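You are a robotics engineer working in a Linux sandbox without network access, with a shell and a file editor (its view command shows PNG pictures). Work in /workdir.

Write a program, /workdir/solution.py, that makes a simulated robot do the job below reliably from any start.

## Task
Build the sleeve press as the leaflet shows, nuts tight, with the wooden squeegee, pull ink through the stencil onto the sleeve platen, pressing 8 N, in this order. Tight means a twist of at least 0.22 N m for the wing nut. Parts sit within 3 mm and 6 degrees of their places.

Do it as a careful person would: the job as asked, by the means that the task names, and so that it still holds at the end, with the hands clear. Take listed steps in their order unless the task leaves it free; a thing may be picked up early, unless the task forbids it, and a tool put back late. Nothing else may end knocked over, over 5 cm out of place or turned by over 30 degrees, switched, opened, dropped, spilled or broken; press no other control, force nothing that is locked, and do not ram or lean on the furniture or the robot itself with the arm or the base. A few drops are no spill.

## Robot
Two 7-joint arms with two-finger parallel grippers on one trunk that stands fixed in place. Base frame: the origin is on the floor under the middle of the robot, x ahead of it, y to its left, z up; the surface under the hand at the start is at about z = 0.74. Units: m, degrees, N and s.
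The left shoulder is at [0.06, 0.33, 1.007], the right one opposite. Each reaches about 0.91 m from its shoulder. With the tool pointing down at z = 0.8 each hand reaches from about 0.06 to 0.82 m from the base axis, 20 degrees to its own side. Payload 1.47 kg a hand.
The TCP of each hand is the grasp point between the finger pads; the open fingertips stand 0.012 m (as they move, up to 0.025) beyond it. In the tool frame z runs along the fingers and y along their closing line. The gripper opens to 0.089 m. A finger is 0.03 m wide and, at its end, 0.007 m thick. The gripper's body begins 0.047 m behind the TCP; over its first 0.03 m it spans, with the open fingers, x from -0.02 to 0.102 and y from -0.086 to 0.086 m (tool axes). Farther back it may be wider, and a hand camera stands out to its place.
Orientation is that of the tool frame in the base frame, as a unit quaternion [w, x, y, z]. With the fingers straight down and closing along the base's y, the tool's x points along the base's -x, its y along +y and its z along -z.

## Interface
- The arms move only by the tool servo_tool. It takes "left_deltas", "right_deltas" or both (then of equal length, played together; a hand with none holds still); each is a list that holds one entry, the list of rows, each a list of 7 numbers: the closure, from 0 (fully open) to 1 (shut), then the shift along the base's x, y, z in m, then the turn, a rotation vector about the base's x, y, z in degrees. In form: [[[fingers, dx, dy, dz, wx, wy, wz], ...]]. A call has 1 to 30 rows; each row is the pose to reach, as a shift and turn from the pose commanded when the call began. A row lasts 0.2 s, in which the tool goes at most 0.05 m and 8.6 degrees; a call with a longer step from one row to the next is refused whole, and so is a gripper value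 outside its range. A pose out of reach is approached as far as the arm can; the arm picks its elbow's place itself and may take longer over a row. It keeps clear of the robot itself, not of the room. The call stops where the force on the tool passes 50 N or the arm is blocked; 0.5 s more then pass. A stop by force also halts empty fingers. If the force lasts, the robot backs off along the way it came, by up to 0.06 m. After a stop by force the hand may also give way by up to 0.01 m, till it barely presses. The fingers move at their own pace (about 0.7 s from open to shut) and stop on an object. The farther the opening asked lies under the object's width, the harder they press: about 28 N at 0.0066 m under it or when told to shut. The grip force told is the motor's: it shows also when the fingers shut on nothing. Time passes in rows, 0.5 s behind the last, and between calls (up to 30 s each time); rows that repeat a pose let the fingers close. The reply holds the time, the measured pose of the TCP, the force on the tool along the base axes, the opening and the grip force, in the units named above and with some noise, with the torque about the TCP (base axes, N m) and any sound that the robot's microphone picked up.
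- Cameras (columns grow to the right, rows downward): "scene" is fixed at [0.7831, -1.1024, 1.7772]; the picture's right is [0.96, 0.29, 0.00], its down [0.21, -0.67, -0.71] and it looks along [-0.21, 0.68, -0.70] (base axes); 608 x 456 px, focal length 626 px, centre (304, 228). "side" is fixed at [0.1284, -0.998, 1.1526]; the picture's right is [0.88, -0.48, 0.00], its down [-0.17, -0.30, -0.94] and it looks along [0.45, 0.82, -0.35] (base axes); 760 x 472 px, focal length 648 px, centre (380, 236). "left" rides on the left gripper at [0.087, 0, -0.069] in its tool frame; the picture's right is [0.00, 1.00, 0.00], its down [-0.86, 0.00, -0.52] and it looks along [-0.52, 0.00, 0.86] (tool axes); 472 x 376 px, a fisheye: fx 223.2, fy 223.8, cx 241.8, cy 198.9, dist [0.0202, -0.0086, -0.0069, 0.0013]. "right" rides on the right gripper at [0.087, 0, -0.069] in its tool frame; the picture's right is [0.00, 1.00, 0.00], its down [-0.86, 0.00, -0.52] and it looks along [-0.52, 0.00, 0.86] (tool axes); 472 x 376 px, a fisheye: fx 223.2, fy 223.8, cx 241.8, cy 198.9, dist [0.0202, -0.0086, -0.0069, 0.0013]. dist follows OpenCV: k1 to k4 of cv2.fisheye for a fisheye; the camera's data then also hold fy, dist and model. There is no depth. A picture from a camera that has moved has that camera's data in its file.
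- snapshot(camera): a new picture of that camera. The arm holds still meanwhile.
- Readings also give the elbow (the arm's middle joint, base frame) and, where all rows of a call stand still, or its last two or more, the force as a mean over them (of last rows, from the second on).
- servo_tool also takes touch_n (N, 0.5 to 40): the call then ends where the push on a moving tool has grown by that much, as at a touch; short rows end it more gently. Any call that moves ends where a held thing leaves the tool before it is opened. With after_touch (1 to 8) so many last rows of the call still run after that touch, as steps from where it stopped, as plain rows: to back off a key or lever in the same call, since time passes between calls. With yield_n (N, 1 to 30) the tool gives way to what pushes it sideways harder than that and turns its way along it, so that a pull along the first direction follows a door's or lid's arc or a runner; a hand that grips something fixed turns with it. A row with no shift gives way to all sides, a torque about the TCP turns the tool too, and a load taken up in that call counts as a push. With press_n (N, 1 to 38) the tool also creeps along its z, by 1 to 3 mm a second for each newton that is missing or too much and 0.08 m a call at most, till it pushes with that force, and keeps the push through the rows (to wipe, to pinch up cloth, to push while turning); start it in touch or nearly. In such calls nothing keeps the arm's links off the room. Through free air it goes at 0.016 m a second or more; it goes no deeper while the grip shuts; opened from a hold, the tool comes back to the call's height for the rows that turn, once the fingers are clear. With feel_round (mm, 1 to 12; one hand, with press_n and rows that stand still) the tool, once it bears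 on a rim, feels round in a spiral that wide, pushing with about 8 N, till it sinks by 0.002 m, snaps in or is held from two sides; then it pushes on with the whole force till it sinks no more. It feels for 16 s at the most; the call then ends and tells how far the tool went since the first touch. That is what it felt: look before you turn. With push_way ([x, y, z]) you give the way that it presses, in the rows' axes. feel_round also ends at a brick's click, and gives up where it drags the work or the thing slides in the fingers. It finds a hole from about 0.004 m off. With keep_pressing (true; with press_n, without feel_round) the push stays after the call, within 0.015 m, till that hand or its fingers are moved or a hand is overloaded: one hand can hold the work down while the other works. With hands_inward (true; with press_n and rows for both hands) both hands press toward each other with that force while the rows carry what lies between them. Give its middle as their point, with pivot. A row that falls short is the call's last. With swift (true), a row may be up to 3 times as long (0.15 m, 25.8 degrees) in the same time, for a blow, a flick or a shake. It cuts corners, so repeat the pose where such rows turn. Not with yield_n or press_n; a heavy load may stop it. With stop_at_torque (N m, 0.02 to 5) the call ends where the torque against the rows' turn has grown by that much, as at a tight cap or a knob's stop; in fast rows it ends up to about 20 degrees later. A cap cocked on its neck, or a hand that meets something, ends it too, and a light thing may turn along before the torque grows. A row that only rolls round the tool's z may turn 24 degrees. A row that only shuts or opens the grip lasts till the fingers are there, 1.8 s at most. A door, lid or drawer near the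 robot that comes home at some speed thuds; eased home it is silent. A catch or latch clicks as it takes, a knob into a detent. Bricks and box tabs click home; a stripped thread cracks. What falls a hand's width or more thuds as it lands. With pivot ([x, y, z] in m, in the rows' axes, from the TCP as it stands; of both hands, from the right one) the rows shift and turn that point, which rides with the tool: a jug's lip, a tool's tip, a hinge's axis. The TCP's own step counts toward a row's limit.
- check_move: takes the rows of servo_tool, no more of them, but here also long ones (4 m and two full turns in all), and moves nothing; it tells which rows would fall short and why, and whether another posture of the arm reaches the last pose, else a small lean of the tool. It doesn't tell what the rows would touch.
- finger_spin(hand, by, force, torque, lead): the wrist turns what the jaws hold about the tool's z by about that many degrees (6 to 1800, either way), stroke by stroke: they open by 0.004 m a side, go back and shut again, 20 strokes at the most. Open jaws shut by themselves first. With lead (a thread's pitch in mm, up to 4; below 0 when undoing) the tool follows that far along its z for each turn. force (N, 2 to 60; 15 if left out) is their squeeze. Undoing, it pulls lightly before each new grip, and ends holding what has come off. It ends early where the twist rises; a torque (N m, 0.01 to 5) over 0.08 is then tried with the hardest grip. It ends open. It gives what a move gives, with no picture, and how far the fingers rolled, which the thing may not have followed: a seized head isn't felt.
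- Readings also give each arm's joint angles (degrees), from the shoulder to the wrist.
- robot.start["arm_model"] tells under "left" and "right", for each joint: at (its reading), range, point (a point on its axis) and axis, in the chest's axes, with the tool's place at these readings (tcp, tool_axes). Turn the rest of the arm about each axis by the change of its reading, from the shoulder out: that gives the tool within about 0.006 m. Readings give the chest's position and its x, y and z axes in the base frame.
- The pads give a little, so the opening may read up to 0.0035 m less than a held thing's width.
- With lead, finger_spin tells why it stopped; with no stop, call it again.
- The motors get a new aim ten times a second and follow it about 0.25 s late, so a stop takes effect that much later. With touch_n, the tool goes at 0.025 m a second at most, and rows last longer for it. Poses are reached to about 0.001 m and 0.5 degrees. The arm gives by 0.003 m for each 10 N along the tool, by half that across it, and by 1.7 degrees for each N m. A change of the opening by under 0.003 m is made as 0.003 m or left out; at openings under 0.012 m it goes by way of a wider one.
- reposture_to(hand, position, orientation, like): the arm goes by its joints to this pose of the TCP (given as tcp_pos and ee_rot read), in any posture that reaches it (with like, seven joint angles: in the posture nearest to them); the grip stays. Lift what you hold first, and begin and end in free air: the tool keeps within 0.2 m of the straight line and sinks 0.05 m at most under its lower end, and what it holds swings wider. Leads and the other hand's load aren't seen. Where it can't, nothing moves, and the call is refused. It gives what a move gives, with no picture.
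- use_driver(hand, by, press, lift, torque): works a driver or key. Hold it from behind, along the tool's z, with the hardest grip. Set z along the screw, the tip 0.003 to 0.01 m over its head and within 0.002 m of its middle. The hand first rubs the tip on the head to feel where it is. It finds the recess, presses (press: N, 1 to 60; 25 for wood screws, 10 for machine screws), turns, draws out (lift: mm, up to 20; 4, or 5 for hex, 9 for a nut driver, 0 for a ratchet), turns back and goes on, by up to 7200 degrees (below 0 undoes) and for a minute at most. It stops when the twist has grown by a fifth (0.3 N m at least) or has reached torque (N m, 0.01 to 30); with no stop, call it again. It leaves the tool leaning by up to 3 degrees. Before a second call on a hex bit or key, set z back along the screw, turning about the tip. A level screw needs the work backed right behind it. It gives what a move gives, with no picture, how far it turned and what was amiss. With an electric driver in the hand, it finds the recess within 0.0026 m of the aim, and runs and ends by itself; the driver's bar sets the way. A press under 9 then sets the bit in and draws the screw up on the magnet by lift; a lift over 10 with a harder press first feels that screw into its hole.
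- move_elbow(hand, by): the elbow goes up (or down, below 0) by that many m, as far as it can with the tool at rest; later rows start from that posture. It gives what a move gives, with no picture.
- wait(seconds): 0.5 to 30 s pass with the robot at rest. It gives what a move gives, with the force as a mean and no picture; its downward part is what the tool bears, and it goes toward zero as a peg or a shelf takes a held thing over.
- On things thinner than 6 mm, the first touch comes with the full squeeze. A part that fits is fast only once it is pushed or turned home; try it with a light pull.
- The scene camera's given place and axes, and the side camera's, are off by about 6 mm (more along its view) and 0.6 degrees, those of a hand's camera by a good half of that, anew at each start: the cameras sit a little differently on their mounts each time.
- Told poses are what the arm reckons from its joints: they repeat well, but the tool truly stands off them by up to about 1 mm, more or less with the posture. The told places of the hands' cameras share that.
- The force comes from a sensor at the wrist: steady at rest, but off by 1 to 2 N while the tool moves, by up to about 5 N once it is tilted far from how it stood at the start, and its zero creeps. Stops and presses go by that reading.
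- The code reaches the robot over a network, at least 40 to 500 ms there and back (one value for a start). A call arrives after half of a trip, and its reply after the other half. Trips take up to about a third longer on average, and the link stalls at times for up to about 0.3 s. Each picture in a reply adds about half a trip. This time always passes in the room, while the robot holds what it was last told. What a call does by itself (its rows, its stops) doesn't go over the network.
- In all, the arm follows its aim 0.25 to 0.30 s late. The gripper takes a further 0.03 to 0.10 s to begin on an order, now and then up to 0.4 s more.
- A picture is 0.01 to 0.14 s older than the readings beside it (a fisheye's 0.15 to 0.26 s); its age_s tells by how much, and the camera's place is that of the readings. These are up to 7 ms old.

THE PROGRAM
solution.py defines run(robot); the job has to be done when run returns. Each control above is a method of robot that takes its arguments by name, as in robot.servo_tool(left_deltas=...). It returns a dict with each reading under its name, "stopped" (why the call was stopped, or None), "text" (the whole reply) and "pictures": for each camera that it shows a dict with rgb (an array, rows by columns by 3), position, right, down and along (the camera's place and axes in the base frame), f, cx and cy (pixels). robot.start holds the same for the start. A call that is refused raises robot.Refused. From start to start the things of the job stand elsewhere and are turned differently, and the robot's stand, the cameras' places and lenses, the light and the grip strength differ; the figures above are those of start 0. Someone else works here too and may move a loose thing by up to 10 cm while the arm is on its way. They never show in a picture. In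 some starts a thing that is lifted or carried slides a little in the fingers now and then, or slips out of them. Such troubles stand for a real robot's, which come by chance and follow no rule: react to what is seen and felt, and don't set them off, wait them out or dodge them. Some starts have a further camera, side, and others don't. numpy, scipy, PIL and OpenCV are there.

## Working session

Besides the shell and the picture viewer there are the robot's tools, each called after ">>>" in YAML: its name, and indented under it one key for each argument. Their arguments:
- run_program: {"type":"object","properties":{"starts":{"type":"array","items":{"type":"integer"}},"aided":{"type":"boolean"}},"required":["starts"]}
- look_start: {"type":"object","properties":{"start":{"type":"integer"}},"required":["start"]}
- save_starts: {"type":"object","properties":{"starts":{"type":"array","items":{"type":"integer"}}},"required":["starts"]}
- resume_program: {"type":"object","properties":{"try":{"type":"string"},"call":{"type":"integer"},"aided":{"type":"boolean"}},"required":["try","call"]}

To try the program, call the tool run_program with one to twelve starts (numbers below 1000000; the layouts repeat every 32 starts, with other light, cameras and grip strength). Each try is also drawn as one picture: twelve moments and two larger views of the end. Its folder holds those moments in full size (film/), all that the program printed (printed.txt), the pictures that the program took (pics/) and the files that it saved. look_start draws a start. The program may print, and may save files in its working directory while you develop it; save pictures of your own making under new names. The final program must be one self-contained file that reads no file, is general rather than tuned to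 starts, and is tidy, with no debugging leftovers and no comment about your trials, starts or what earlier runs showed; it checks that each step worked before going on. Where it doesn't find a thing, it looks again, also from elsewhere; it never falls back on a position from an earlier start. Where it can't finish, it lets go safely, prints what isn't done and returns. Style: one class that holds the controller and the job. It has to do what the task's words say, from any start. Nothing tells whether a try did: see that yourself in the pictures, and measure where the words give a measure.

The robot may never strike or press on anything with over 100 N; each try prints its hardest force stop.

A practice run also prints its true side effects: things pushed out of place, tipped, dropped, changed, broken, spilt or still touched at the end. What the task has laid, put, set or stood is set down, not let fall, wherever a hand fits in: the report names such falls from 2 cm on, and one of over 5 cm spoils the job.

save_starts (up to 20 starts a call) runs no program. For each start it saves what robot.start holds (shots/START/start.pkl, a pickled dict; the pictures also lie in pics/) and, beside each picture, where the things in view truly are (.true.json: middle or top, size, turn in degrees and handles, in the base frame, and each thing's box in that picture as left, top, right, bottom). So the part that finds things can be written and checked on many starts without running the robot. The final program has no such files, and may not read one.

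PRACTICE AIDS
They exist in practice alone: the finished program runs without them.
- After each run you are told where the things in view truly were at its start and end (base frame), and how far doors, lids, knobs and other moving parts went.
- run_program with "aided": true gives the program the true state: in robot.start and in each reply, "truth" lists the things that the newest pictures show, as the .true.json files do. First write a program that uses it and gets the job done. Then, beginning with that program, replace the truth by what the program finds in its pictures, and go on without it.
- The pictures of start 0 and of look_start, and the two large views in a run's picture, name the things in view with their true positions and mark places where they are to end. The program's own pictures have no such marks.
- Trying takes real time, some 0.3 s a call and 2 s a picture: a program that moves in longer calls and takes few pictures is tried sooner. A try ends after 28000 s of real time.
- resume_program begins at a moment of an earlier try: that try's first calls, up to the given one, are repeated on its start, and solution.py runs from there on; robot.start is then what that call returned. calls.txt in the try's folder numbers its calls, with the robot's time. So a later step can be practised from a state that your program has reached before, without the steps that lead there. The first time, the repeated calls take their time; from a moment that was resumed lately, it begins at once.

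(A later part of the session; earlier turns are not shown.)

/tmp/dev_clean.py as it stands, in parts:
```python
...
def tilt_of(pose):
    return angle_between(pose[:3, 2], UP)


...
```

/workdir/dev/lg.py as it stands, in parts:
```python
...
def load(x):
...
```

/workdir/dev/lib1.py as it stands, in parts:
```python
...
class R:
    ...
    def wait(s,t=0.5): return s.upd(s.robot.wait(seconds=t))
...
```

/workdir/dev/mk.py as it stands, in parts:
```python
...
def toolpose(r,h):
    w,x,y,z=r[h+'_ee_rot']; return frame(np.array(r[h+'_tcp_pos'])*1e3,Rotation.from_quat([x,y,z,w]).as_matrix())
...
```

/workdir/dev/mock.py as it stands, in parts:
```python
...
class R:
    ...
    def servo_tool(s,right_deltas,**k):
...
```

>>> run_program:
  starts: [704,705,706,707,708,709,710,711,712,713,714,715]

```text
start 704: the program ran to its end; ended at 1426 s after 823 calls; force stops 0; side effects: none; picture: runs/045_start704/film.png
truly, at the start (base frame, m): rail spacer middle [0.388, -0.295, 0.761], turned 10.0 degrees; rail washer middle [0.581, -0.455, 0.762], turned -90.0 degrees; rail spacer middle [0.38, -0.399, 0.761], turned -22.0 degrees; rail washer middle [0.581, -0.511, 0.762], turned -90.0 degrees; register rail middle [0.745, -0.399, 0.759], turned -22.0 degrees; platen riser middle [0.521, -0.387, 0.761], turned -90.0 degrees; sleeve platen middle [0.521, -0.298, 0.758], turned -90.0 degrees; sleeve screen middle [0.565, 0.265, 0.769], turned -90.0 degrees; wing nut middle [0.529, -0.522, 0.76], turned -140.0 degrees; screen pad middle [0.355, -0.048, 0.767], turned 102.0 degrees; wing nut middle [0.387, -0.482, 0.76], turned 144.0 degrees; screen pad middle [0.372, 0.152, 0.767], turned -39.0 degrees; register fork middle [0.381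, 0.296, 0.76], turned -54.0 degrees; wooden squeegee middle [0.477, 0.139, 0.789], turned 23.0 degrees; press base middle [0.521, -0.09, 0.783], turned -90.0 degrees; press board middle [0.521, -0.09, 0.755], turned -90.0 degrees
truly, at the end (base frame, m): rail spacer middle [0.626, -0.194, 0.779], turned 30.0 degrees; rail washer middle [0.626, -0.195, 0.802], turned -89.0 degrees; rail spacer middle [0.626, 0.016, 0.779], turned -8.0 degrees; rail washer middle [0.626, 0.015, 0.801], turned -90.0 degrees; register rail middle [0.626, -0.09, 0.798], turned 90.0 degrees; platen riser middle [0.517, -0.09, 0.779], turned -90.0 degrees; sleeve platen middle [0.516, -0.089, 0.793], turned -90.0 degrees; sleeve screen middle [0.525, -0.09, 0.809], turned -90.0 degrees; wing nut middle [0.626, -0.194, 0.813], turned -124.0 degrees; screen pad middle [0.412, -0.145, 0.792], turned 168.0 degrees; wing nut middle [0.626, 0.016, 0.813], turned 166.0 degrees; screen pad middle [0.412, -0.035, 0.792], turned -102.0 degrees; register fork middle [0.626, -0.09, 0.812], turned 90.0 degrees; wooden squeegee middle [0.478, 0.139, 0.789], turned 24.0 degrees
wing nut tightened with 0.54 N m
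wing nut tightened with 0.43 N m
stroke pulled with 8.2 N; 99% of the print shows
Done.

start 705: the program ran to its end; ended at 1701 s after 929 calls; force stops 0; side effects: none; picture: runs/045_start705/film.png
truly, at the start (base frame, m): rail spacer middle [0.478, -0.277, 0.761], turned -113.0 degrees; rail washer middle [0.631, -0.355, 0.762], turned -90.0 degrees; rail spacer middle [0.377, -0.357, 0.749], turned 99.0 degrees; rail washer middle [0.631, -0.411, 0.762], turned -90.0 degrees; register rail middle [0.696, -0.295, 0.762], turned -90.0 degrees; platen riser middle [0.571, -0.287, 0.761], turned -90.0 degrees; sleeve platen middle [0.571, -0.198, 0.758], turned -90.0 degrees; sleeve screen middle [0.615, 0.365, 0.769], turned -90.0 degrees; wing nut middle [0.401, -0.156, 0.75], turned 68.0 degrees; screen pad middle [0.412, -0.087, 0.767], turned -41.0 degrees; wing nut middle [0.454, -0.425, 0.76], turned 32.0 degrees; screen pad middle [0.525, 0.198, 0.767], turned -39.0 degrees; register fork middle [0.417, 0.395, 0.76], turned 101.0 degrees; wooden squeegee middle [0.407, 0.305, 0.789], turned 85.0 degrees; press base middle [0.571, 0.01, 0.783], turned -90.0 degrees; press board middle [0.571, 0.01, 0.755], turned -90.0 degrees
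truly, at the end (base frame, m): rail spacer middle [0.677, -0.095, 0.779], turned -101.0 degrees; rail washer middle [0.677, -0.095, 0.801], turned -91.0 degrees; rail spacer middle [0.676, 0.114, 0.779], turned -126.0 degrees; rail washer middle [0.677, 0.115, 0.801], turned -60.0 degrees; register rail middle [0.676, 0.011, 0.798], turned -90.0 degrees; platen riser middle [0.568, 0.01, 0.779], turned -90.0 degrees; sleeve platen middle [0.567, 0.01, 0.793], turned -90.0 degrees; sleeve screen middle [0.576, 0.01, 0.809], turned -90.0 degrees; wing nut middle [0.676, -0.095, 0.813], turned 158.0 degrees; screen pad middle [0.463, 0.065, 0.792], turned -54.0 degrees; wing nut middle [0.677, 0.115, 0.813], turned 154.0 degrees; screen pad middle [0.462, -0.045, 0.792], turned -120.0 degrees; register fork middle [0.676, 0.011, 0.811], turned -90.0 degrees; wooden squeegee middle [0.433, 0.305, 0.789], turned 84.0 degrees
wing nut tightened with 0.59 N m
wing nut tightened with 0.52 N m
stroke pulled with 8.7 N; 99% of the print shows
Done.

start 706: the program ran to its end; ended at 1689 s after 1009 calls; force stops 0; side effects: none; picture: runs/045_start706/film.png
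truly, at the start (base frame, m): rail spacer middle [0.412, -0.309, 0.761], turned 129.0 degrees; rail washer middle [0.481, -0.305, 0.762], turned -90.0 degrees; rail spacer middle [0.348, -0.376, 0.761], turned -163.0 degrees; rail washer middle [0.481, -0.361, 0.762], turned -90.0 degrees; register rail middle [0.546, -0.245, 0.762], turned -90.0 degrees; platen riser middle [0.421, -0.237, 0.761], turned -90.0 degrees; sleeve platen middle [0.429, -0.162, 0.758], turned 82.0 degrees; sleeve screen middle [0.465, 0.415, 0.769], turned -90.0 degrees; wing nut middle [0.407, -0.366, 0.76], turned -42.0 degrees; screen pad middle [0.232, 0.448, 0.755], turned 174.0 degrees; wing nut middle [0.26, -0.159, 0.76], turned -127.0 degrees; screen pad middle [0.3, 0.576, 0.755], turned -99.0 degrees; register fork middle [0.297, 0.372, 0.76], turned -170.0 degrees; wooden squeegee middle [0.331, 0.253, 0.789], turned 46.0 degrees; press base middle [0.421, 0.06, 0.783], turned -90.0 degrees; press board middle [0.421, 0.06, 0.755], turned -90.0 degrees
truly, at the end (base frame, m): rail spacer middle [0.525, -0.044, 0.779], turned 145.0 degrees; rail washer middle [0.526, -0.044, 0.802], turned -89.0 degrees; rail spacer middle [0.525, 0.166, 0.779], turned -175.0 degrees; rail washer middle [0.525, 0.166, 0.801], turned -91.0 degrees; register rail middle [0.524, 0.06, 0.798], turned -90.0 degrees; platen riser middle [0.416, 0.061, 0.779], turned -90.0 degrees; sleeve platen middle [0.415, 0.061, 0.793], turned 90.0 degrees; sleeve screen middle [0.425, 0.06, 0.809], turned -90.0 degrees; wing nut middle [0.525, 0.166, 0.813], turned -18.0 degrees; screen pad middle [0.311, 0.006, 0.792], turned 51.0 degrees; wing nut middle [0.525, -0.044, 0.813], turned -119.0 degrees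; screen pad middle [0.311, 0.116, 0.792], turned -150.0 degrees; register fork middle [0.524, 0.06, 0.812], turned 90.0 degrees; wooden squeegee middle [0.332, 0.253, 0.789], turned 46.0 degrees; red t-shirt middle [0.46, -0.637, 0.766], its own corners (two of the hem, then the upper outer ends) [[0.453, -0.655, 0.741], [0.511, -0.621, 0.741], [0.547, -0.599, 0.745], [0.387, -0.703, 0.741]], the middle of its top edge [0.575, -0.636, 0.741], 24% lying open
wing nut tightened with 0.49 N m
wing nut tightened with 0.45 N m
fitting a platen: stopped in row 6 (right hand): the held thing left the tool; the commanded pose is now the measured one
fitting a platen: it does not go down
printing: stopped in row 5 (left hand): the held thing left the tool; the commanded pose is now the measured one
stroke pulled with 7.9 N; 96% of the print shows
Done.

start 707: the program ran to its end; ended at 1568 s after 888 calls; force stops 0; side effects: none; picture: runs/045_start707/film.png
truly, at the start (base frame, m): rail spacer middle [0.317, -0.3, 0.761], turned -170.0 degrees; rail washer middle [0.531, -0.305, 0.762], turned -90.0 degrees; rail spacer middle [0.44, -0.318, 0.761], turned 162.0 degrees; rail washer middle [0.531, -0.361, 0.762], turned -90.0 degrees; register rail middle [0.596, -0.245, 0.762], turned -90.0 degrees; platen riser middle [0.487, -0.31, 0.761], turned 0.0 degrees; sleeve platen middle [0.471, -0.148, 0.758], turned -90.0 degrees; sleeve screen middle [0.515, 0.415, 0.769], turned -90.0 degrees; wing nut middle [0.297, -0.087, 0.749], turned 128.0 degrees; screen pad middle [0.335, 0.24, 0.767], turned 169.0 degrees; wing nut middle [0.382, -0.28, 0.76], turned -74.0 degrees; screen pad middle [0.369, 0.49, 0.767], turned -122.0 degrees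; register fork middle [0.349, 0.362, 0.76], turned -73.0 degrees; wooden squeegee middle [0.449, 0.271, 0.789], turned 142.0 degrees; press base middle [0.471, 0.06, 0.783], turned -90.0 degrees; press board middle [0.471, 0.06, 0.755], turned -90.0 degrees
truly, at the end (base frame, m): rail spacer middle [0.577, 0.165, 0.779], turned -168.0 degrees; rail washer middle [0.575, -0.045, 0.801], turned -90.0 degrees; rail spacer middle [0.576, -0.045, 0.779], turned 151.0 degrees; rail washer middle [0.577, 0.164, 0.801], turned -76.0 degrees; register rail middle [0.576, 0.06, 0.798], turned -90.0 degrees; platen riser middle [0.468, 0.059, 0.779], turned -90.0 degrees; sleeve platen middle [0.467, 0.059, 0.793], turned -90.0 degrees; sleeve screen middle [0.476, 0.06, 0.809], turned -90.0 degrees; wing nut middle [0.576, -0.046, 0.813], turned -26.0 degrees; screen pad middle [0.362, 0.005, 0.792], turned 122.0 degrees; wing nut middle [0.576, 0.164, 0.813], turned -166.0 degrees; screen pad middle [0.362, 0.115, 0.792], turned 103.0 degrees; register fork middle [0.576, 0.06, 0.811], turned 89.0 degrees; wooden squeegee middle [0.448, 0.271, 0.789], turned 141.0 degrees; red t-shirt middle [0.51, -0.637, 0.766], its own corners (two of the hem, then the upper outer ends) [[0.502, -0.655, 0.741], [0.561, -0.621, 0.741], [0.597, -0.599, 0.745], [0.437, -0.703, 0.741]], the middle of its top edge [0.625, -0.637, 0.741], 24% lying open
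fitting a nut: the grip missed
wing nut tightened with 0.54 N m
wing nut tightened with 0.41 N m
stroke pulled with 6.5 N; 100% of the print shows
Done.

start 708: the program ran to its end; ended at 1853 s after 950 calls; force stops 0; side effects: none; picture: runs/045_start708/film.png
truly, at the start (base frame, m): rail spacer middle [0.325, 0.035, 0.749], turned 101.0 degrees; rail washer middle [0.581, -0.305, 0.762], turned -90.0 degrees; rail spacer middle [0.395, -0.263, 0.761], turned 85.0 degrees; rail washer middle [0.581, -0.361, 0.762], turned -90.0 degrees; register rail middle [0.646, -0.245, 0.762], turned -90.0 degrees; platen riser middle [0.503, -0.225, 0.761], turned -70.0 degrees; sleeve platen middle [0.521, -0.148, 0.758], turned -90.0 degrees; sleeve screen middle [0.565, 0.415, 0.769], turned -90.0 degrees; wing nut middle [0.384, -0.33, 0.76], turned -28.0 degrees; screen pad middle [0.371, 0.337, 0.767], turned 89.0 degrees; wing nut middle [0.488, -0.401, 0.749], turned 136.0 degrees; screen pad middle [0.355, 0.418, 0.767], turned 125.0 degrees; register fork middle [0.378, 0.515, 0.757], turned -64.0 degrees; wooden squeegee middle [0.442, 0.276, 0.789], turned -95.0 degrees; press base middle [0.521, 0.06, 0.783], turned -90.0 degrees; press board middle [0.521, 0.06, 0.755], turned -90.0 degrees
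truly, at the end (base frame, m): rail spacer middle [0.626, 0.164, 0.779], turned 70.0 degrees; rail washer middle [0.625, -0.044, 0.802], turned -91.0 degrees; rail spacer middle [0.625, -0.045, 0.779], turned 76.0 degrees; rail washer middle [0.625, 0.166, 0.802], turned -61.0 degrees; register rail middle [0.626, 0.06, 0.798], turned -90.0 degrees; platen riser middle [0.517, 0.06, 0.779], turned -90.0 degrees; sleeve platen middle [0.516, 0.061, 0.793], turned -90.0 degrees; sleeve screen middle [0.525, 0.06, 0.809], turned -90.0 degrees; wing nut middle [0.625, -0.045, 0.813], turned -118.0 degrees; screen pad middle [0.411, 0.005, 0.792], turned 49.0 degrees; wing nut middle [0.625, 0.165, 0.813], turned -86.0 degrees; screen pad middle [0.411, 0.115, 0.792], turned 106.0 degrees; register fork middle [0.626, 0.06, 0.812], turned -90.0 degrees; wooden squeegee middle [0.443, 0.275, 0.789], turned -96.0 degrees; red t-shirt middle [0.56, -0.637, 0.766], its own corners (two of the hem, then the upper outer ends) [[0.552, -0.655, 0.741], [0.611, -0.621, 0.741], [0.647, -0.599, 0.745], [0.487, -0.703, 0.741]], the middle of its top edge [0.675, -0.637, 0.741], 24% lying open
fitting a nut: stopped in row 5 (right hand): the held thing left the tool; the commanded pose is now the measured one
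wing nut tightened with 0.47 N m
wing nut tightened with 0.42 N m
fitting a riser: stopped in row 5 (right hand): the held thing left the tool; the commanded pose is now the measured one
fitting a platen: stopped in row 3 (right hand): the held thing left the tool; the commanded pose is now the measured one
fitting a platen: there is no room for the fingers
fitting a platen: there is no room for the fingers
stroke pulled with 8.5 N; 100% of the print shows
Done.

start 709: the program ran to its end; ended at 1486 s after 924 calls; force stops 0; side effects: none; picture: runs/045_start709/film.png
truly, at the start (base frame, m): rail spacer middle [0.59, -0.42, 0.761], turned 124.0 degrees; rail washer middle [0.631, -0.405, 0.762], turned -90.0 degrees; rail spacer middle [0.409, -0.33, 0.761], turned -76.0 degrees; rail washer middle [0.631, -0.461, 0.762], turned -90.0 degrees; register rail middle [0.696, -0.345, 0.762], turned -90.0 degrees; platen riser middle [0.571, -0.337, 0.761], turned -90.0 degrees; sleeve platen middle [0.571, -0.248, 0.758], turned -90.0 degrees; sleeve screen middle [0.615, 0.315, 0.769], turned -90.0 degrees; wing nut middle [0.41, -0.389, 0.76], turned 139.0 degrees; screen pad middle [0.427, 0.133, 0.767], turned -19.0 degrees; wing nut middle [0.492, -0.487, 0.76], turned 150.0 degrees; screen pad middle [0.405, 0.357, 0.767], turned -64.0 degrees; register fork middle [0.403, 0.237, 0.758], turned -165.0 degrees; wooden squeegee middle [0.536, 0.145, 0.789], turned 148.0 degrees; press base middle [0.571, -0.04, 0.783], turned -90.0 degrees; press board middle [0.571, -0.04, 0.755], turned -90.0 degrees
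truly, at the end (base frame, m): rail spacer middle [0.676, 0.065, 0.779], turned 146.0 degrees; rail washer middle [0.676, -0.146, 0.802], turned -91.0 degrees; rail spacer middle [0.676, -0.146, 0.779], turned -75.0 degrees; rail washer middle [0.675, 0.065, 0.801], turned -93.0 degrees; register rail middle [0.676, -0.041, 0.798], turned -90.0 degrees; platen riser middle [0.566, -0.041, 0.779], turned -90.0 degrees; sleeve platen middle [0.566, -0.041, 0.793], turned -90.0 degrees; sleeve screen middle [0.575, -0.04, 0.809], turned -90.0 degrees; wing nut middle [0.675, -0.145, 0.813], turned -118.0 degrees; screen pad middle [0.461, -0.095, 0.792], turned 98.0 degrees; wing nut middle [0.675, 0.065, 0.813], turned 155.0 degrees; screen pad middle [0.461, 0.015, 0.792], turned 78.0 degrees; register fork middle [0.676, -0.041, 0.812], turned 90.0 degrees; wooden squeegee middle [0.536, 0.145, 0.789], turned 148.0 degrees
wing nut tightened with 0.43 N m
wing nut tightened with 0.65 N m
stroke pulled with 8.1 N; 99% of the print shows
Done.

start 710: the program ran to its end; ended at 4339 s after 2284 calls; force stops 0; side effects: none; picture: runs/045_start710/film.png
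truly, at the start (base frame, m): rail spacer middle [0.325, -0.002, 0.749], turned -87.0 degrees; rail washer middle [0.581, -0.305, 0.762], turned -90.0 degrees; rail spacer middle [0.373, -0.369, 0.761], turned 151.0 degrees; rail washer middle [0.581, -0.361, 0.762], turned -90.0 degrees; register rail middle [0.646, -0.245, 0.762], turned -90.0 degrees; platen riser middle [0.503, -0.233, 0.761], turned -90.0 degrees; sleeve platen middle [0.521, -0.148, 0.758], turned -90.0 degrees; sleeve screen middle [0.565, 0.415, 0.769], turned -90.0 degrees; wing nut middle [0.361, -0.205, 0.76], turned 164.0 degrees; screen pad middle [0.42, 0.5, 0.767], turned -131.0 degrees; wing nut middle [0.522, -0.384, 0.76], turned -97.0 degrees; screen pad middle [0.395, 0.355, 0.767], turned 75.0 degrees; register fork middle [0.346, 0.472, 0.757], turned -47.0 degrees; wooden squeegee middle [0.441, 0.278, 0.789], turned 169.0 degrees; press base middle [0.521, 0.06, 0.783], turned -90.0 degrees; press board middle [0.521, 0.06, 0.755], turned -90.0 degrees
truly, at the end (base frame, m): rail spacer middle [0.626, 0.165, 0.779], turned 109.0 degrees; rail washer middle [0.625, -0.044, 0.802], turned -90.0 degrees; rail spacer middle [0.626, -0.044, 0.779], turned 157.0 degrees; rail washer middle [0.626, 0.165, 0.802], turned -69.0 degrees; register rail middle [0.626, 0.06, 0.798], turned 90.0 degrees; platen riser middle [0.517, 0.06, 0.779], turned -89.0 degrees; sleeve platen middle [0.494, 0.135, 0.776], turned 91.0 degrees; sleeve screen middle [0.565, 0.415, 0.769], turned -90.0 degrees; wing nut middle [0.626, -0.045, 0.813], turned -126.0 degrees; screen pad middle [0.421, 0.497, 0.767], turned -75.0 degrees; wing nut middle [0.626, 0.165, 0.813], turned -85.0 degrees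; screen pad middle [0.397, 0.355, 0.767], turned -6.0 degrees; register fork middle [0.626, 0.06, 0.812], turned 90.0 degrees; wooden squeegee middle [0.441, 0.278, 0.789], turned 169.0 degrees; red t-shirt middle [0.56, -0.637, 0.766], its own corners (two of the hem, then the upper outer ends) [[0.553, -0.655, 0.741], [0.611, -0.621, 0.741], [0.647, -0.599, 0.745], [0.487, -0.703, 0.741]], the middle of its top edge [0.675, -0.636, 0.741], 24% lying open
wing nut tightened with 0.47 N m
wing nut tightened with 0.41 N m
fitting a fork: something is in the way
fitting a riser: stopped in row 5 (right hand): the held thing left the tool; the commanded pose is now the measured one
fitting a platen: stopped in row 7 (left hand): the held thing left the tool; the commanded pose is now the measured one
fitting a platen: it is not where it was
fitting a platen: it is not to be seen
fitting a platen: it is not to be seen
fitting a platen: it is not to be seen
fitting a platen: it is not to be seen
fitting a platen: it is not to be seen
fitting a platen: it is not to be seen
fitting a platen: it is not to be seen
fitting a platen: it is not to be seen
fitting a platen: it is not to be seen
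fitting a platen: it is not to be seen
fitting a platen: it is not to be seen
fitting a platen: it is not to be seen
fitting a platen: it is not to be seen
fitting a platen: it is not to be seen
Not done: fitting a platen, fitting a pad, fitting a pad, fitting a screen, printing, putting the squeegee back, checking.

start 711: the program ran to its end; ended at 1623 s after 970 calls; force stops 0; side effects: none; picture: runs/045_start711/film.png
truly, at the start (base frame, m): rail spacer middle [0.55, -0.368, 0.761], turned -176.0 degrees; rail washer middle [0.631, -0.305, 0.762], turned -90.0 degrees; rail spacer middle [0.408, -0.057, 0.761], turned -86.0 degrees; rail washer middle [0.631, -0.361, 0.762], turned -90.0 degrees; register rail middle [0.696, -0.245, 0.762], turned -90.0 degrees; platen riser middle [0.459, -0.281, 0.761], turned -116.0 degrees; sleeve platen middle [0.571, -0.148, 0.758], turned -90.0 degrees; sleeve screen middle [0.615, 0.415, 0.769], turned -90.0 degrees; wing nut middle [0.578, -0.293, 0.76], turned -179.0 degrees; screen pad middle [0.411, -0.01, 0.767], turned 5.0 degrees; wing nut middle [0.409, -0.171, 0.76], turned -2.0 degrees; screen pad middle [0.453, 0.374, 0.767], turned -55.0 degrees; register fork middle [0.393, 0.323, 0.748], turned -91.0 degrees; wooden squeegee middle [0.561, 0.258, 0.789], turned 87.0 degrees; press base middle [0.571, 0.06, 0.783], turned -90.0 degrees; press board middle [0.571, 0.06, 0.755], turned -90.0 degrees
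truly, at the end (base frame, m): rail spacer middle [0.676, 0.165, 0.779], turned -137.0 degrees; rail washer middle [0.677, -0.045, 0.802], turned -89.0 degrees; rail spacer middle [0.676, -0.045, 0.779], turned -88.0 degrees; rail washer middle [0.676, 0.164, 0.802], turned -61.0 degrees; register rail middle [0.676, 0.059, 0.798], turned -90.0 degrees; platen riser middle [0.567, 0.061, 0.779], turned -90.0 degrees; sleeve platen middle [0.567, 0.061, 0.793], turned -90.0 degrees; sleeve screen middle [0.576, 0.059, 0.809], turned -90.0 degrees; wing nut middle [0.676, 0.165, 0.813], turned -126.0 degrees; screen pad middle [0.462, 0.005, 0.792], turned -73.0 degrees; wing nut middle [0.676, -0.045, 0.813], turned 53.0 degrees; screen pad middle [0.462, 0.115, 0.792], turned 104.0 degrees; register fork middle [0.675, 0.059, 0.812], turned 90.0 degrees; wooden squeegee middle [0.561, 0.258, 0.789], turned 87.0 degrees
wing nut tightened with 0.65 N m
wing nut tightened with 0.65 N m
fitting a fork: there is no room for the fingers
fitting a fork: there is no room for the fingers
fitting a fork: the grip missed
stroke pulled with 8.5 N; 100% of the print shows
Done.

start 712: the program ran to its end; ended at 1617 s after 938 calls; force stops 0; side effects: none; picture: runs/045_start712/film.png
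truly, at the start (base frame, m): rail spacer middle [0.499, -0.426, 0.761], turned -132.0 degrees; rail washer middle [0.631, -0.355, 0.762], turned -90.0 degrees; rail spacer middle [0.518, -0.334, 0.761], turned -163.0 degrees; rail washer middle [0.631, -0.411, 0.762], turned -90.0 degrees; register rail middle [0.758, -0.269, 0.761], turned 3.0 degrees; platen riser middle [0.423, -0.359, 0.761], turned 173.0 degrees; sleeve platen middle [0.498, -0.203, 0.758], turned 88.0 degrees; sleeve screen middle [0.615, 0.365, 0.769], turned -90.0 degrees; wing nut middle [0.57, -0.313, 0.76], turned -50.0 degrees; screen pad middle [0.408, 0.288, 0.767], turned -170.0 degrees; wing nut middle [0.616, -0.169, 0.76], turned 154.0 degrees; screen pad middle [0.477, 0.395, 0.767], turned -116.0 degrees; register fork middle [0.432, 0.208, 0.76], turned -90.0 degrees; wooden squeegee middle [0.611, 0.22, 0.789], turned -90.0 degrees; press base middle [0.571, 0.01, 0.783], turned -90.0 degrees; press board middle [0.571, 0.01, 0.755], turned -90.0 degrees
truly, at the end (base frame, m): rail spacer middle [0.675, 0.116, 0.779], turned -98.0 degrees; rail washer middle [0.677, -0.094, 0.802], turned -89.0 degrees; rail spacer middle [0.676, -0.094, 0.779], turned -171.0 degrees; rail washer middle [0.675, 0.116, 0.801], turned -82.0 degrees; register rail middle [0.675, 0.012, 0.798], turned 91.0 degrees; platen riser middle [0.567, 0.011, 0.779], turned 91.0 degrees; sleeve platen middle [0.566, 0.011, 0.793], turned 90.0 degrees; sleeve screen middle [0.576, 0.011, 0.809], turned -90.0 degrees; wing nut middle [0.675, 0.116, 0.813], turned 155.0 degrees; screen pad middle [0.462, -0.045, 0.792], turned 87.0 degrees; wing nut middle [0.676, -0.094, 0.813], turned -118.0 degrees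; screen pad middle [0.461, 0.065, 0.792], turned 106.0 degrees; register fork middle [0.675, 0.012, 0.812], turned 90.0 degrees; wooden squeegee middle [0.612, 0.22, 0.789], turned -90.0 degrees
fitting a spacer: stopped in row 10 (right hand): the held thing left the tool; the commanded pose is now the measured one
fitting a spacer: there is no room for the fingers
fitting a spacer: there is no room for the fingers
wing nut tightened with 0.46 N m
wing nut tightened with 0.63 N m
fitting a fork: stopped in row 8 (left hand): the held thing left the tool; the commanded pose is now the measured one
stroke pulled with 5.2 N; 100% of the print shows
Done.

start 713: the program ran to its end; ended at 1452 s after 857 calls; force stops 0; side effects: none; picture: runs/045_start713/film.png
truly, at the start (base frame, m): rail spacer middle [0.375, -0.327, 0.761], turned 94.0 degrees; rail washer middle [0.581, -0.305, 0.762], turned -90.0 degrees; rail spacer middle [0.406, -0.13, 0.761], turned -76.0 degrees; rail washer middle [0.581, -0.361, 0.762], turned -90.0 degrees; register rail middle [0.646, -0.245, 0.762], turned -90.0 degrees; platen riser middle [0.489, -0.247, 0.761], turned -110.0 degrees; sleeve platen middle [0.521, -0.148, 0.758], turned -90.0 degrees; sleeve screen middle [0.565, 0.415, 0.769], turned -90.0 degrees; wing nut middle [0.419, -0.342, 0.76], turned 111.0 degrees; screen pad middle [0.359, 0.041, 0.767], turned -166.0 degrees; wing nut middle [0.387, -0.267, 0.76], turned 29.0 degrees; screen pad middle [0.504, 0.241, 0.767], turned 147.0 degrees; register fork middle [0.401, 0.392, 0.76], turned -143.0 degrees; wooden squeegee middle [0.363, 0.289, 0.789], turned -140.0 degrees; press base middle [0.521, 0.06, 0.783], turned -90.0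 degrees; press board middle [0.521, 0.06, 0.755], turned -90.0 degrees
truly, at the end (base frame, m): rail spacer middle [0.626, 0.165, 0.779], turned 123.0 degrees; rail washer middle [0.625, -0.045, 0.801], turned -90.0 degrees; rail spacer middle [0.625, -0.044, 0.779], turned -78.0 degrees; rail washer middle [0.626, 0.165, 0.801], turned -59.0 degrees; register rail middle [0.625, 0.061, 0.798], turned -90.0 degrees; platen riser middle [0.517, 0.061, 0.779], turned -90.0 degrees; sleeve platen middle [0.515, 0.06, 0.793], turned -90.0 degrees; sleeve screen middle [0.526, 0.061, 0.809], turned -90.0 degrees; wing nut middle [0.625, 0.165, 0.813], turned 16.0 degrees; screen pad middle [0.411, 0.005, 0.792], turned -172.0 degrees; wing nut middle [0.625, -0.045, 0.813], turned 165.0 degrees; screen pad middle [0.411, 0.115, 0.792], turned -68.0 degrees; register fork middle [0.625, 0.061, 0.811], turned 90.0 degrees; wooden squeegee middle [0.386, 0.29, 0.789], turned -140.0 degrees; red t-shirt middle [0.56, -0.637, 0.766], its own corners (two of the hem, then the upper outer ends) [[0.552, -0.655, 0.741], [0.611, -0.621, 0.741], [0.647, -0.599, 0.745], [0.487, -0.703, 0.741]], the middle of its top edge [0.675, -0.637, 0.741], 24% lying open
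wing nut tightened with 0.41 N m
wing nut tightened with 0.42 N m
fitting a pad: the platen seems to have been moved
fitting a pad: the grip missed
stroke pulled with 8.7 N; 98% of the print shows
Done.

start 714: the program ran to its end; ended at 1772 s after 961 calls; force stops 0; side effects: none; picture: runs/045_start714/film.png
truly, at the start (base frame, m): rail spacer middle [0.481, -0.234, 0.761], turned 65.0 degrees; rail washer middle [0.681, -0.405, 0.762], turned -90.0 degrees; rail spacer middle [0.436, -0.033, 0.749], turned 86.0 degrees; rail washer middle [0.681, -0.461, 0.762], turned -90.0 degrees; register rail middle [0.746, -0.345, 0.762], turned -90.0 degrees; platen riser middle [0.468, -0.343, 0.761], turned -26.0 degrees; sleeve platen middle [0.621, -0.248, 0.758], turned -90.0 degrees; sleeve screen middle [0.665, 0.315, 0.769], turned -90.0 degrees; wing nut middle [0.464, -0.443, 0.76], turned -35.0 degrees; screen pad middle [0.604, 0.142, 0.767], turned 0.0 degrees; wing nut middle [0.625, -0.359, 0.76], turned -72.0 degrees; screen pad middle [0.507, 0.201, 0.767], turned -89.0 degrees; register fork middle [0.457, 0.38, 0.758], turned 174.0 degrees; wooden squeegee middle [0.661, 0.17, 0.789], turned -90.0 degrees; press base middle [0.621, -0.04, 0.783], turned -90.0 degrees; press board middle [0.621, -0.04, 0.755], turned -90.0 degrees
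truly, at the end (base frame, m): rail spacer middle [0.726, -0.145, 0.779], turned -132.0 degrees; rail washer middle [0.726, -0.144, 0.801], turned -89.0 degrees; rail spacer middle [0.726, 0.065, 0.779], turned 80.0 degrees; rail washer middle [0.727, 0.065, 0.801], turned -59.0 degrees; register rail middle [0.726, -0.039, 0.798], turned 90.0 degrees; platen riser middle [0.616, -0.039, 0.779], turned -90.0 degrees; sleeve platen middle [0.616, -0.04, 0.793], turned -90.0 degrees; sleeve screen middle [0.627, -0.04, 0.809], turned -90.0 degrees; wing nut middle [0.726, 0.065, 0.813], turned -26.0 degrees; screen pad middle [0.512, -0.095, 0.792], turned 98.0 degrees; wing nut middle [0.726, -0.145, 0.813], turned -167.0 degrees; screen pad middle [0.512, 0.015, 0.792], turned 109.0 degrees; register fork middle [0.726, -0.039, 0.811], turned 90.0 degrees; wooden squeegee middle [0.662, 0.17, 0.789], turned -89.0 degrees
fitting a spacer: the grip missed
wing nut tightened with 0.42 N m
wing nut tightened with 0.65 N m
stroke pulled with 6.4 N; 100% of the print shows
Done.

start 715: the program ran to its end; ended at 1402 s after 858 calls; force stops 0; side effects: none; picture: runs/045_start715/film.png
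truly, at the start (base frame, m): rail spacer middle [0.669, -0.306, 0.749], turned 86.0 degrees; rail washer middle [0.531, -0.305, 0.762], turned -90.0 degrees; rail spacer middle [0.314, -0.004, 0.761], turned 89.0 degrees; rail washer middle [0.531, -0.361, 0.762], turned -90.0 degrees; register rail middle [0.596, -0.245, 0.762], turned -90.0 degrees; platen riser middle [0.502, -0.26, 0.761], turned 88.0 degrees; sleeve platen middle [0.471, -0.148, 0.758], turned -90.0 degrees; sleeve screen middle [0.515, 0.415, 0.769], turned -90.0 degrees; wing nut middle [0.417, -0.333, 0.76], turned 85.0 degrees; screen pad middle [0.306, 0.393, 0.767], turned -107.0 degrees; wing nut middle [0.379, -0.299, 0.76], turned 105.0 degrees; screen pad middle [0.428, 0.3, 0.767], turned 145.0 degrees; register fork middle [0.441, 0.233, 0.76], turned 18.0 degrees; wooden squeegee middle [0.31, 0.249, 0.789], turned -53.0 degrees; press base middle [0.471, 0.06, 0.783], turned -90.0 degrees; press board middle [0.471, 0.06, 0.755], turned -90.0 degrees
truly, at the end (base frame, m): rail spacer middle [0.574, 0.164, 0.779], turned 118.0 degrees; rail washer middle [0.576, -0.045, 0.802], turned -84.0 degrees; rail spacer middle [0.576, -0.045, 0.779], turned 75.0 degrees; rail washer middle [0.575, 0.164, 0.801], turned -59.0 degrees; register rail middle [0.575, 0.06, 0.798], turned -90.0 degrees; platen riser middle [0.466, 0.059, 0.779], turned 90.0 degrees; sleeve platen middle [0.465, 0.059, 0.793], turned -90.0 degrees; sleeve screen middle [0.475, 0.059, 0.809], turned -90.0 degrees; wing nut middle [0.575, 0.165, 0.813], turned 4.0 degrees; screen pad middle [0.361, 0.115, 0.792], turned -95.0 degrees; wing nut middle [0.575, -0.045, 0.813], turned 56.0 degrees; screen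 pad middle [0.361, 0.005, 0.792], turned 117.0 degrees; register fork middle [0.575, 0.06, 0.812], turned -90.0 degrees; wooden squeegee middle [0.335, 0.249, 0.789], turned -53.0 degrees; red t-shirt middle [0.51, -0.637, 0.766], its own corners (two of the hem, then the upper outer ends) [[0.502, -0.655, 0.741], [0.561, -0.621, 0.741], [0.597, -0.599, 0.745], [0.437, -0.703, 0.741]], the middle of its top edge [0.625, -0.637, 0.741], 24% lying open
wing nut tightened with 0.48 N m
wing nut tightened with 0.57 N m
stroke pulled with 7.3 N; 92% of the print shows
Done.
```

```bash
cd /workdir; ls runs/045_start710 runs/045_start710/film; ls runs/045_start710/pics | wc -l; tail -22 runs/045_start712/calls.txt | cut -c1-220
```

```text
runs/045_start710:
calls.txt
film
film.png
pics
printed.txt
solution.py

runs/045_start710/film:
00_0s.png
01_75s.png
02_203s.png
03_393s.png
04_770s.png
05_1053s.png
06_1616s.png
07_2211s.png
08_2861s.png
09_3345s.png
10_3905s.png
11_4339s.png
1710
917 1579.0 s servo_tool
918 1580.2 s servo_tool
919 1580.3 s snapshot
920 1582.1 s servo_tool
921 1583.9 s servo_tool
922 1587.0 s servo_tool
923 1587.9 s servo_tool
924 1593.7 s servo_tool
925 1595.0 s servo_tool
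926 1596.2 s servo_tool
927 1597.9 s servo_tool
928 1600.9 s servo_tool
929 1601.0 s snapshot
930 1602.8 s servo_tool
931 1602.9 s snapshot
932 1604.6 s servo_tool
933 1604.7 s snapshot
934 1611.2 s servo_tool
935 1611.3 s snapshot
936 1612.8 s servo_tool
937 1613.0 s snapshot
938 1617.4 s servo_tool
```

View /workdir/runs/045_start710/film.png

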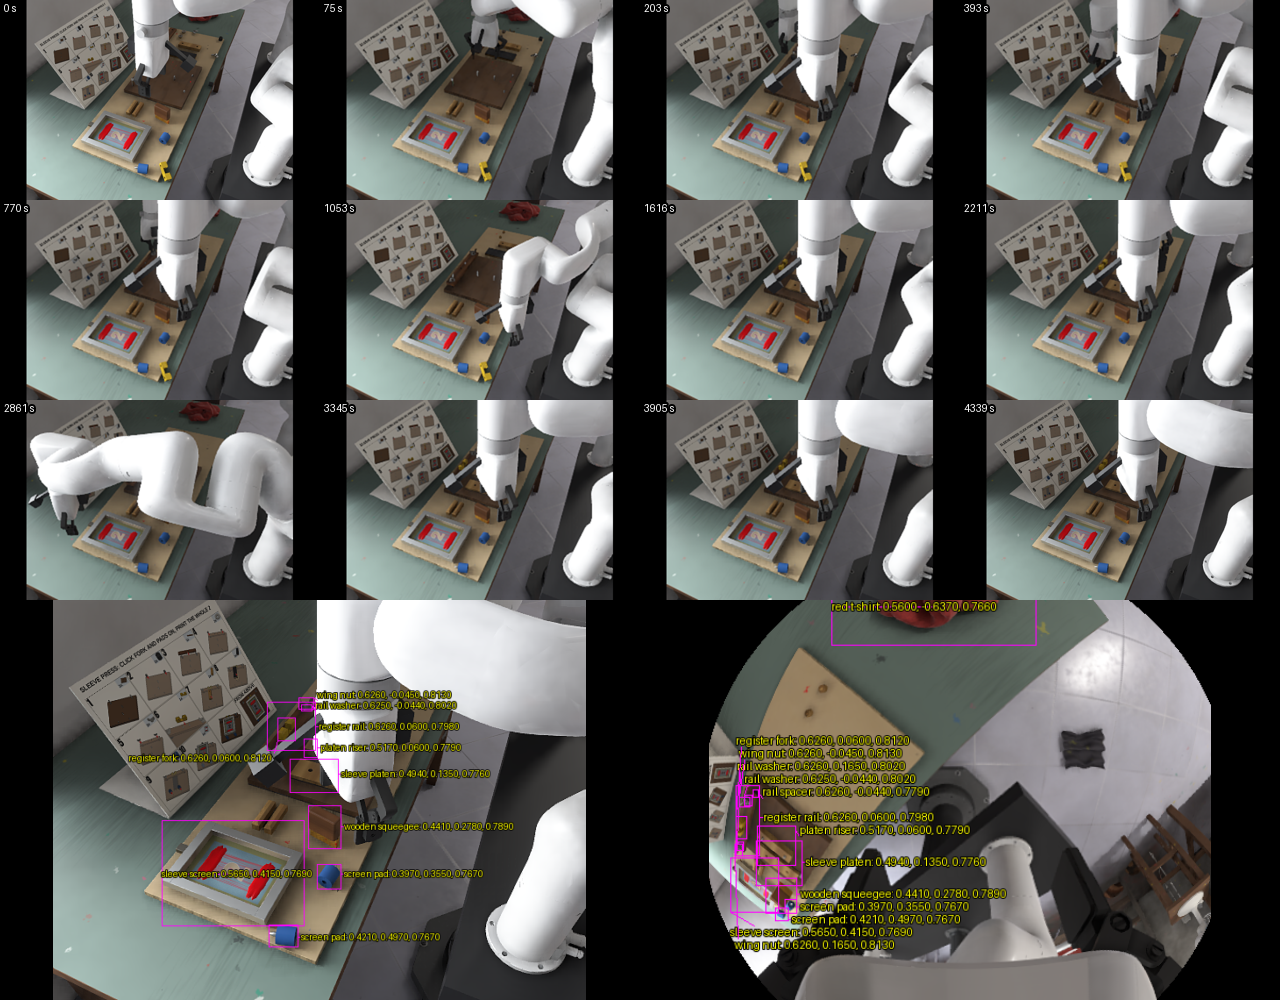

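```bash
cd /workdir; ls -l --time-style=full-iso dev/final_045.txt runs/045_start7*/printed.txt runs/045_start7*/film.png | awk '{print $6, substr($7,1,8), $9}' | sort | tail -4; cmp solution.py dev/final_045.txt && echo "solution.py = final_045"
```

```text
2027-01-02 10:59:29 runs/045_start705/printed.txt
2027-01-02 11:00:20 runs/045_start706/printed.txt
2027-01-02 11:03:35 runs/045_start714/printed.txt
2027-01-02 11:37:44 runs/045_start710/printed.txt
solution.py = final_045
```

```bash
cd /workdir; sed -n 905,920p runs/045_start712/calls.txt; cd dev; cat > t81.py <<'E'
from lg import *
for d in sorted(glob.glob('/workdir/runs/03[569]_*')+glob.glob('/workdir/runs/04[0-3]_*')):
    try: r,L=load(d.split('/')[-1])
    except Exception: continue
    C=[l for l in L if l['m']=='servo_tool']
    for i,l in enumerate(C):
        if l['k'].get('keep_pressing') and not C[i-1]['k'].get('keep_pressing'):
            h=[k for k in l['k'] if k.endswith('deltas')][0][:-7]; s=C[i+1]
            if not s['k'].get('keep_pressing'): continue
            free=l['k']['press_n']-8.7; F=lambda x:np.array(x['r'][h+'_contact_force']); P=lambda x:np.array(x['r'][h+'_tcp_pos'])*1e3
            T=toolpose(l['r'],h)
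            print(d[-12:],h[0],'free %5.1f'%free,'pressed %.1f'%(F(l)[2]-free),'end %.1f'%(F(s)[2]-free),'Fx %5.1f'%F(s)[0],'dz %5.1f'%(P(s)-P(l))[2],'dx %.0f'%(P(s)-P(l))[0],'dt %.1f'%(s['r']['time']-l['r']['time']),'lean %.0f'%(180-tilt_of(T)),'after',F(C[i+3])[2].round(1))
E
python t81.py | tail -62
```

```text
905 1552.5 s servo_tool
906 1552.7 s snapshot
907 1554.2 s servo_tool
908 1554.3 s snapshot
909 1556.2 s servo_tool
910 1558.2 s servo_tool
911 1558.3 s snapshot
912 1560.2 s servo_tool
913 1561.6 s servo_tool
914 1567.1 s servo_tool
915 1570.7 s servo_tool
916 1577.4 s servo_tool
917 1579.0 s servo_tool
918 1580.2 s servo_tool
919 1580.3 s snapshot
920 1582.1 s servo_tool
035_start476 l free  -0.1 pressed 8.0 end 8.4 Fx   3.1 dz  -0.1 dx -135 dt 6.8 lean 7 after 0.0
035_start477 l free  -0.3 pressed 8.1 end 8.9 Fx   3.3 dz  -0.2 dx -136 dt 7.0 lean 7 after -0.3
035_start478 l free  -1.4 pressed 9.2 end 8.8 Fx   2.4 dz   0.1 dx -136 dt 6.7 lean 0 after -2.0
036_start391 l free  -0.8 pressed 8.5 end 8.3 Fx   2.3 dz  -0.3 dx -135 dt 6.7 lean 0 after -1.2
036_start467 l free  -0.7 pressed 8.0 end 7.9 Fx   3.2 dz   0.1 dx -135 dt 6.7 lean 7 after -0.7
036_start474 l free   0.1 pressed 8.6 end 8.0 Fx   2.6 dz  -0.1 dx -135 dt 6.6 lean 0 after -0.1
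036_start483 l free   0.0 pressed 6.8 end 9.5 Fx   3.2 dz   0.0 dx -135 dt 6.7 lean 0 after 0.1
036_start484 l free  -1.0 pressed 8.0 end 8.5 Fx   2.6 dz   0.4 dx -135 dt 6.9 lean 0 after -1.5
036_start485 l free  -0.6 pressed 7.9 end 8.3 Fx   3.7 dz   0.1 dx -135 dt 6.6 lean 0 after -1.2
036_start486 l free  -0.2 pressed 8.8 end 7.2 Fx   1.6 dz   0.0 dx -136 dt 6.7 lean 0 after 0.1
036_start497 r free  -0.7 pressed 7.5 end 7.9 Fx   2.8 dz   0.1 dx -135 dt 6.9 lean 7 after -0.7
039_start513 l free  -0.7 pressed 7.1 end 8.1 Fx   2.7 dz   0.2 dx -136 dt 6.8 lean 0 after -0.8
039_start520 l free   0.1 pressed 7.4 end 8.0 Fx   3.0 dz   0.3 dx -135 dt 6.7 lean 0 after 0.4
039_start521 l free  -2.0 pressed 8.4 end 8.7 Fx   3.5 dz   0.4 dx -136 dt 6.8 lean 0 after -2.1
039_start523 l free  -0.4 pressed 7.9 end 7.4 Fx   2.8 dz   0.4 dx -135 dt 6.8 lean 0 after -1.1
039_start524 l free   0.0 pressed 8.7 end 8.1 Fx   2.9 dz   0.2 dx -136 dt 6.8 lean 0 after -0.2
039_start535 l free  -1.2 pressed 7.9 end 7.3 Fx   2.4 dz   0.4 dx -136 dt 7.0 lean 0 after -1.3
039_start538 l free  -1.5 pressed 6.3 end 7.9 Fx   1.6 dz  -0.1 dx -136 dt 6.8 lean 0 after -1.0
039_start538 l free  -1.0 pressed 7.3 end 8.2 Fx   1.3 dz  -0.3 dx -136 dt 6.8 lean 0 after -1.2
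039_start541 l free  -0.7 pressed 8.8 end 8.1 Fx   2.6 dz   0.0 dx -137 dt 6.6 lean 0 after -1.1
039_start542 l free   0.2 pressed 7.0 end 7.1 Fx   2.4 dz   0.0 dx -136 dt 6.7 lean 1 after 0.2
039_start543 l free  -0.5 pressed 8.6 end 8.0 Fx   2.0 dz   0.0 dx -136 dt 6.7 lean 0 after -0.3
039_start545 l free  -1.2 pressed 9.0 end 7.6 Fx   2.5 dz   0.1 dx -136 dt 6.7 lean 0 after -0.8
039_start553 l free  -0.3 pressed 8.6 end 7.4 Fx   2.3 dz  -0.9 dx -136 dt 6.7 lean 0 after -0.1
040_start578 l free  -0.2 pressed 8.4 end 8.2 Fx   1.7 dz   0.0 dx -136 dt 6.7 lean 0 after -0.3
040_start579 l free  -1.6 pressed 7.4 end 8.0 Fx   3.0 dz   0.0 dx -135 dt 6.7 lean 0 after -1.6
040_start581 l free  -0.8 pressed 7.9 end 8.1 Fx   2.5 dz  -0.1 dx -136 dt 6.8 lean 0 after -0.5
040_start585 l free  -0.1 pressed 7.9 end 7.5 Fx   2.0 dz   0.2 dx -135 dt 6.7 lean 0 after -0.2
040_start587 l free  -2.4 pressed 7.2 end 7.6 Fx   1.9 dz   0.1 dx -136 dt 6.7 lean 0 after -2.2
040_start588 l free  -0.3 pressed 8.7 end 7.9 Fx   3.0 dz  -0.1 dx -135 dt 6.6 lean 1 after -0.1
040_start593 r free  -1.0 pressed 8.0 end 7.6 Fx   2.1 dz   0.3 dx -135 dt 6.6 lean 7 after -1.4
040_start594 l free  -0.8 pressed 9.1 end 8.4 Fx   2.4 dz   0.1 dx -136 dt 6.7 lean 0 after -0.4
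040_start595 l free  -0.5 pressed 8.1 end 7.6 Fx   3.5 dz   0.2 dx -136 dt 6.7 lean 7 after -0.5
040_start597 l free  -0.7 pressed 8.3 end 7.9 Fx   2.7 dz   0.0 dx -136 dt 7.0 lean 0 after -0.4
040_start605 l free  -1.4 pressed 8.0 end 7.5 Fx   4.0 dz   0.2 dx -135 dt 6.6 lean 7 after -1.4
041_start608 l free  -0.1 pressed 8.0 end 8.6 Fx   3.2 dz  -0.1 dx -136 dt 6.9 lean 0 after -0.3
041_start610 l free  -0.8 pressed 8.5 end 7.1 Fx   3.0 dz  -0.1 dx -136 dt 6.9 lean 0 after -0.9
041_start610 l free  -0.3 pressed 8.0 end 8.7 Fx   2.7 dz  -0.3 dx -135 dt 6.8 lean 0 after -0.6
041_start610 l free  -1.0 pressed 8.6 end 7.2 Fx   2.7 dz   0.1 dx -137 dt 6.8 lean 0 after -1.0
041_start610 l free  -0.6 pressed 10.7 end 8.7 Fx   1.7 dz   0.1 dx -137 dt 6.9 lean 0 after -0.9
041_start610 l free  -0.2 pressed 8.2 end 7.0 Fx   2.7 dz   0.0 dx -135 dt 6.8 lean 7 after -0.5
041_start610 l free  -1.1 pressed 8.9 end 7.0 Fx   1.7 dz   0.2 dx -137 dt 6.8 lean 0 after -0.8
041_start610 l free   0.0 pressed 8.5 end 7.6 Fx   2.5 dz   0.0 dx -136 dt 6.8 lean 7 after -0.5
041_start610 l free  -0.4 pressed 7.7 end 8.7 Fx   2.4 dz   0.1 dx -136 dt 6.9 lean 0 after -0.6
041_start613 l free  -1.1 pressed 8.1 end 8.3 Fx   2.5 dz  -0.1 dx -136 dt 6.7 lean 0 after -1.4
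041_start619 l free  -0.5 pressed 7.1 end 8.2 Fx   2.8 dz   0.3 dx -136 dt 6.8 lean 0 after -0.5
041_start622 l free   0.7 pressed 8.4 end 7.3 Fx   1.5 dz   0.2 dx -136 dt 6.7 lean 0 after 0.5
041_start627 l free  -0.6 pressed 8.1 end 7.9 Fx   3.0 dz   0.1 dx -135 dt 6.6 lean 7 after -0.8
041_start631 l free  -1.1 pressed 9.1 end 7.4 Fx   3.7 dz   0.1 dx -136 dt 6.8 lean 0 after -1.2
041_start635 l free  -0.8 pressed 7.8 end 7.1 Fx   2.5 dz   0.1 dx -136 dt 6.7 lean 0 after -1.1
041_start637 l free  -1.8 pressed 7.5 end 7.7 Fx   2.6 dz   0.0 dx -136 dt 6.6 lean 7 after -2.0
042_start647 l free  -1.0 pressed 7.1 end 7.9 Fx   2.4 dz   0.1 dx -136 dt 6.7 lean 0 after -1.1
042_start651 l free  -0.8 pressed 7.7 end 8.1 Fx   2.4 dz   0.4 dx -136 dt 6.8 lean 0 after -1.0
042_start659 l free  -0.8 pressed 8.1 end 7.3 Fx   2.4 dz   0.0 dx -136 dt 6.6 lean 7 after -0.8
042_start660 l free  -1.2 pressed 7.5 end 8.8 Fx   3.3 dz   0.2 dx -135 dt 7.0 lean 0 after -1.0
042_start664 l free  -1.2 pressed 8.1 end 7.3 Fx   1.2 dz   0.5 dx -136 dt 6.7 lean 7 after -1.0
042_start667 l free  -0.7 pressed 7.2 end 8.9 Fx   1.8 dz   0.3 dx -135 dt 6.6 lean 0 after -0.7
042_start669 l free  -0.6 pressed 7.0 end 7.7 Fx   3.2 dz   0.1 dx -136 dt 6.9 lean 7 after -0.6
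043_start642 l free  -1.3 pressed 9.0 end 8.8 Fx   2.9 dz  -0.1 dx -135 dt 6.8 lean 0 after -1.3
043_start645 l free  -0.3 pressed 8.8 end 7.3 Fx   2.6 dz   0.2 dx -136 dt 7.0 lean 7 after -0.1
043_start674 l free  -0.9 pressed 8.6 end 8.0 Fx   3.2 dz  -0.1 dx -136 dt 6.8 lean 0 after -1.0
043_start691 l free  -0.8 pressed 7.5 end 8.1 Fx   2.7 dz  -0.2 dx -136 dt 6.7 lean 7 after -1.0
```

```bash
cd /workdir && cat > solution.py <<'E'
import numpy as np
def run(robot):
    s = dict(robot.start)
    h = min(('left', 'right'), key=lambda k: s[k + '_tcp_pos'][2])
    shut = 1 - 12 / 88.8
    def go(rows, **k):
        s.update(robot.servo_tool(**{h + '_deltas': [[[shut, *(np.array(r) / 1e3), 0, 0, 0] for r in rows]]}, **k))
    def say(tag):
        print(tag, 'F', np.round(np.array(s[h + '_contact_force']) - free, 1), 'at', np.round((np.array(s[h + '_tcp_pos']) - p0) * 1e3, 1), 'w %.1f' % (s[h + '_width'] * 1e3), s['stopped'] or '')
    free, p0 = np.array(s[h + '_contact_force']), np.array(s[h + '_tcp_pos']); print(h, free, s[h + '_ee_rot'])
    for mode in ('whole', 'pieces', 'whole'):
        go([(0, 0, -13)], touch_n=5); go([(0, 0, -k * 1.03) for k in range(1, 31)], touch_n=3)
        press = dict(press_n=8.7 + free[2], push_way=[0, 0, -1], keep_pressing=True)
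        go([(0, 0, 0)] * 15, **press); say('pressed')
        if mode == 'whole':
            go([(-4.6 * k, 0, 0) for k in range(1, 31)], **press); say('end')
            s.update(robot.wait(seconds=0.6)); say(' rest')
        else:
            for i in range(6):
                go([(-4.6 * k, 0, 0) for k in range(1, 6)], **press); a = s[h + '_contact_force'][2] - free[2]
                s.update(robot.wait(seconds=0.5)); say(' piece %.1f rest' % a)
        up = (p0 - s[h + '_tcp_pos'])[2] * 1e3
        go([(0, 0, up / 2), (0, 0, up)]); d = (p0 - s[h + '_tcp_pos']) * 1e3
        go([d * k / 5 for k in range(1, 6)]); go([(0, 0, 0)] * 6); say('free')
E
cp solution.py dev/probe_046.txt
```

```text
(no output)
```

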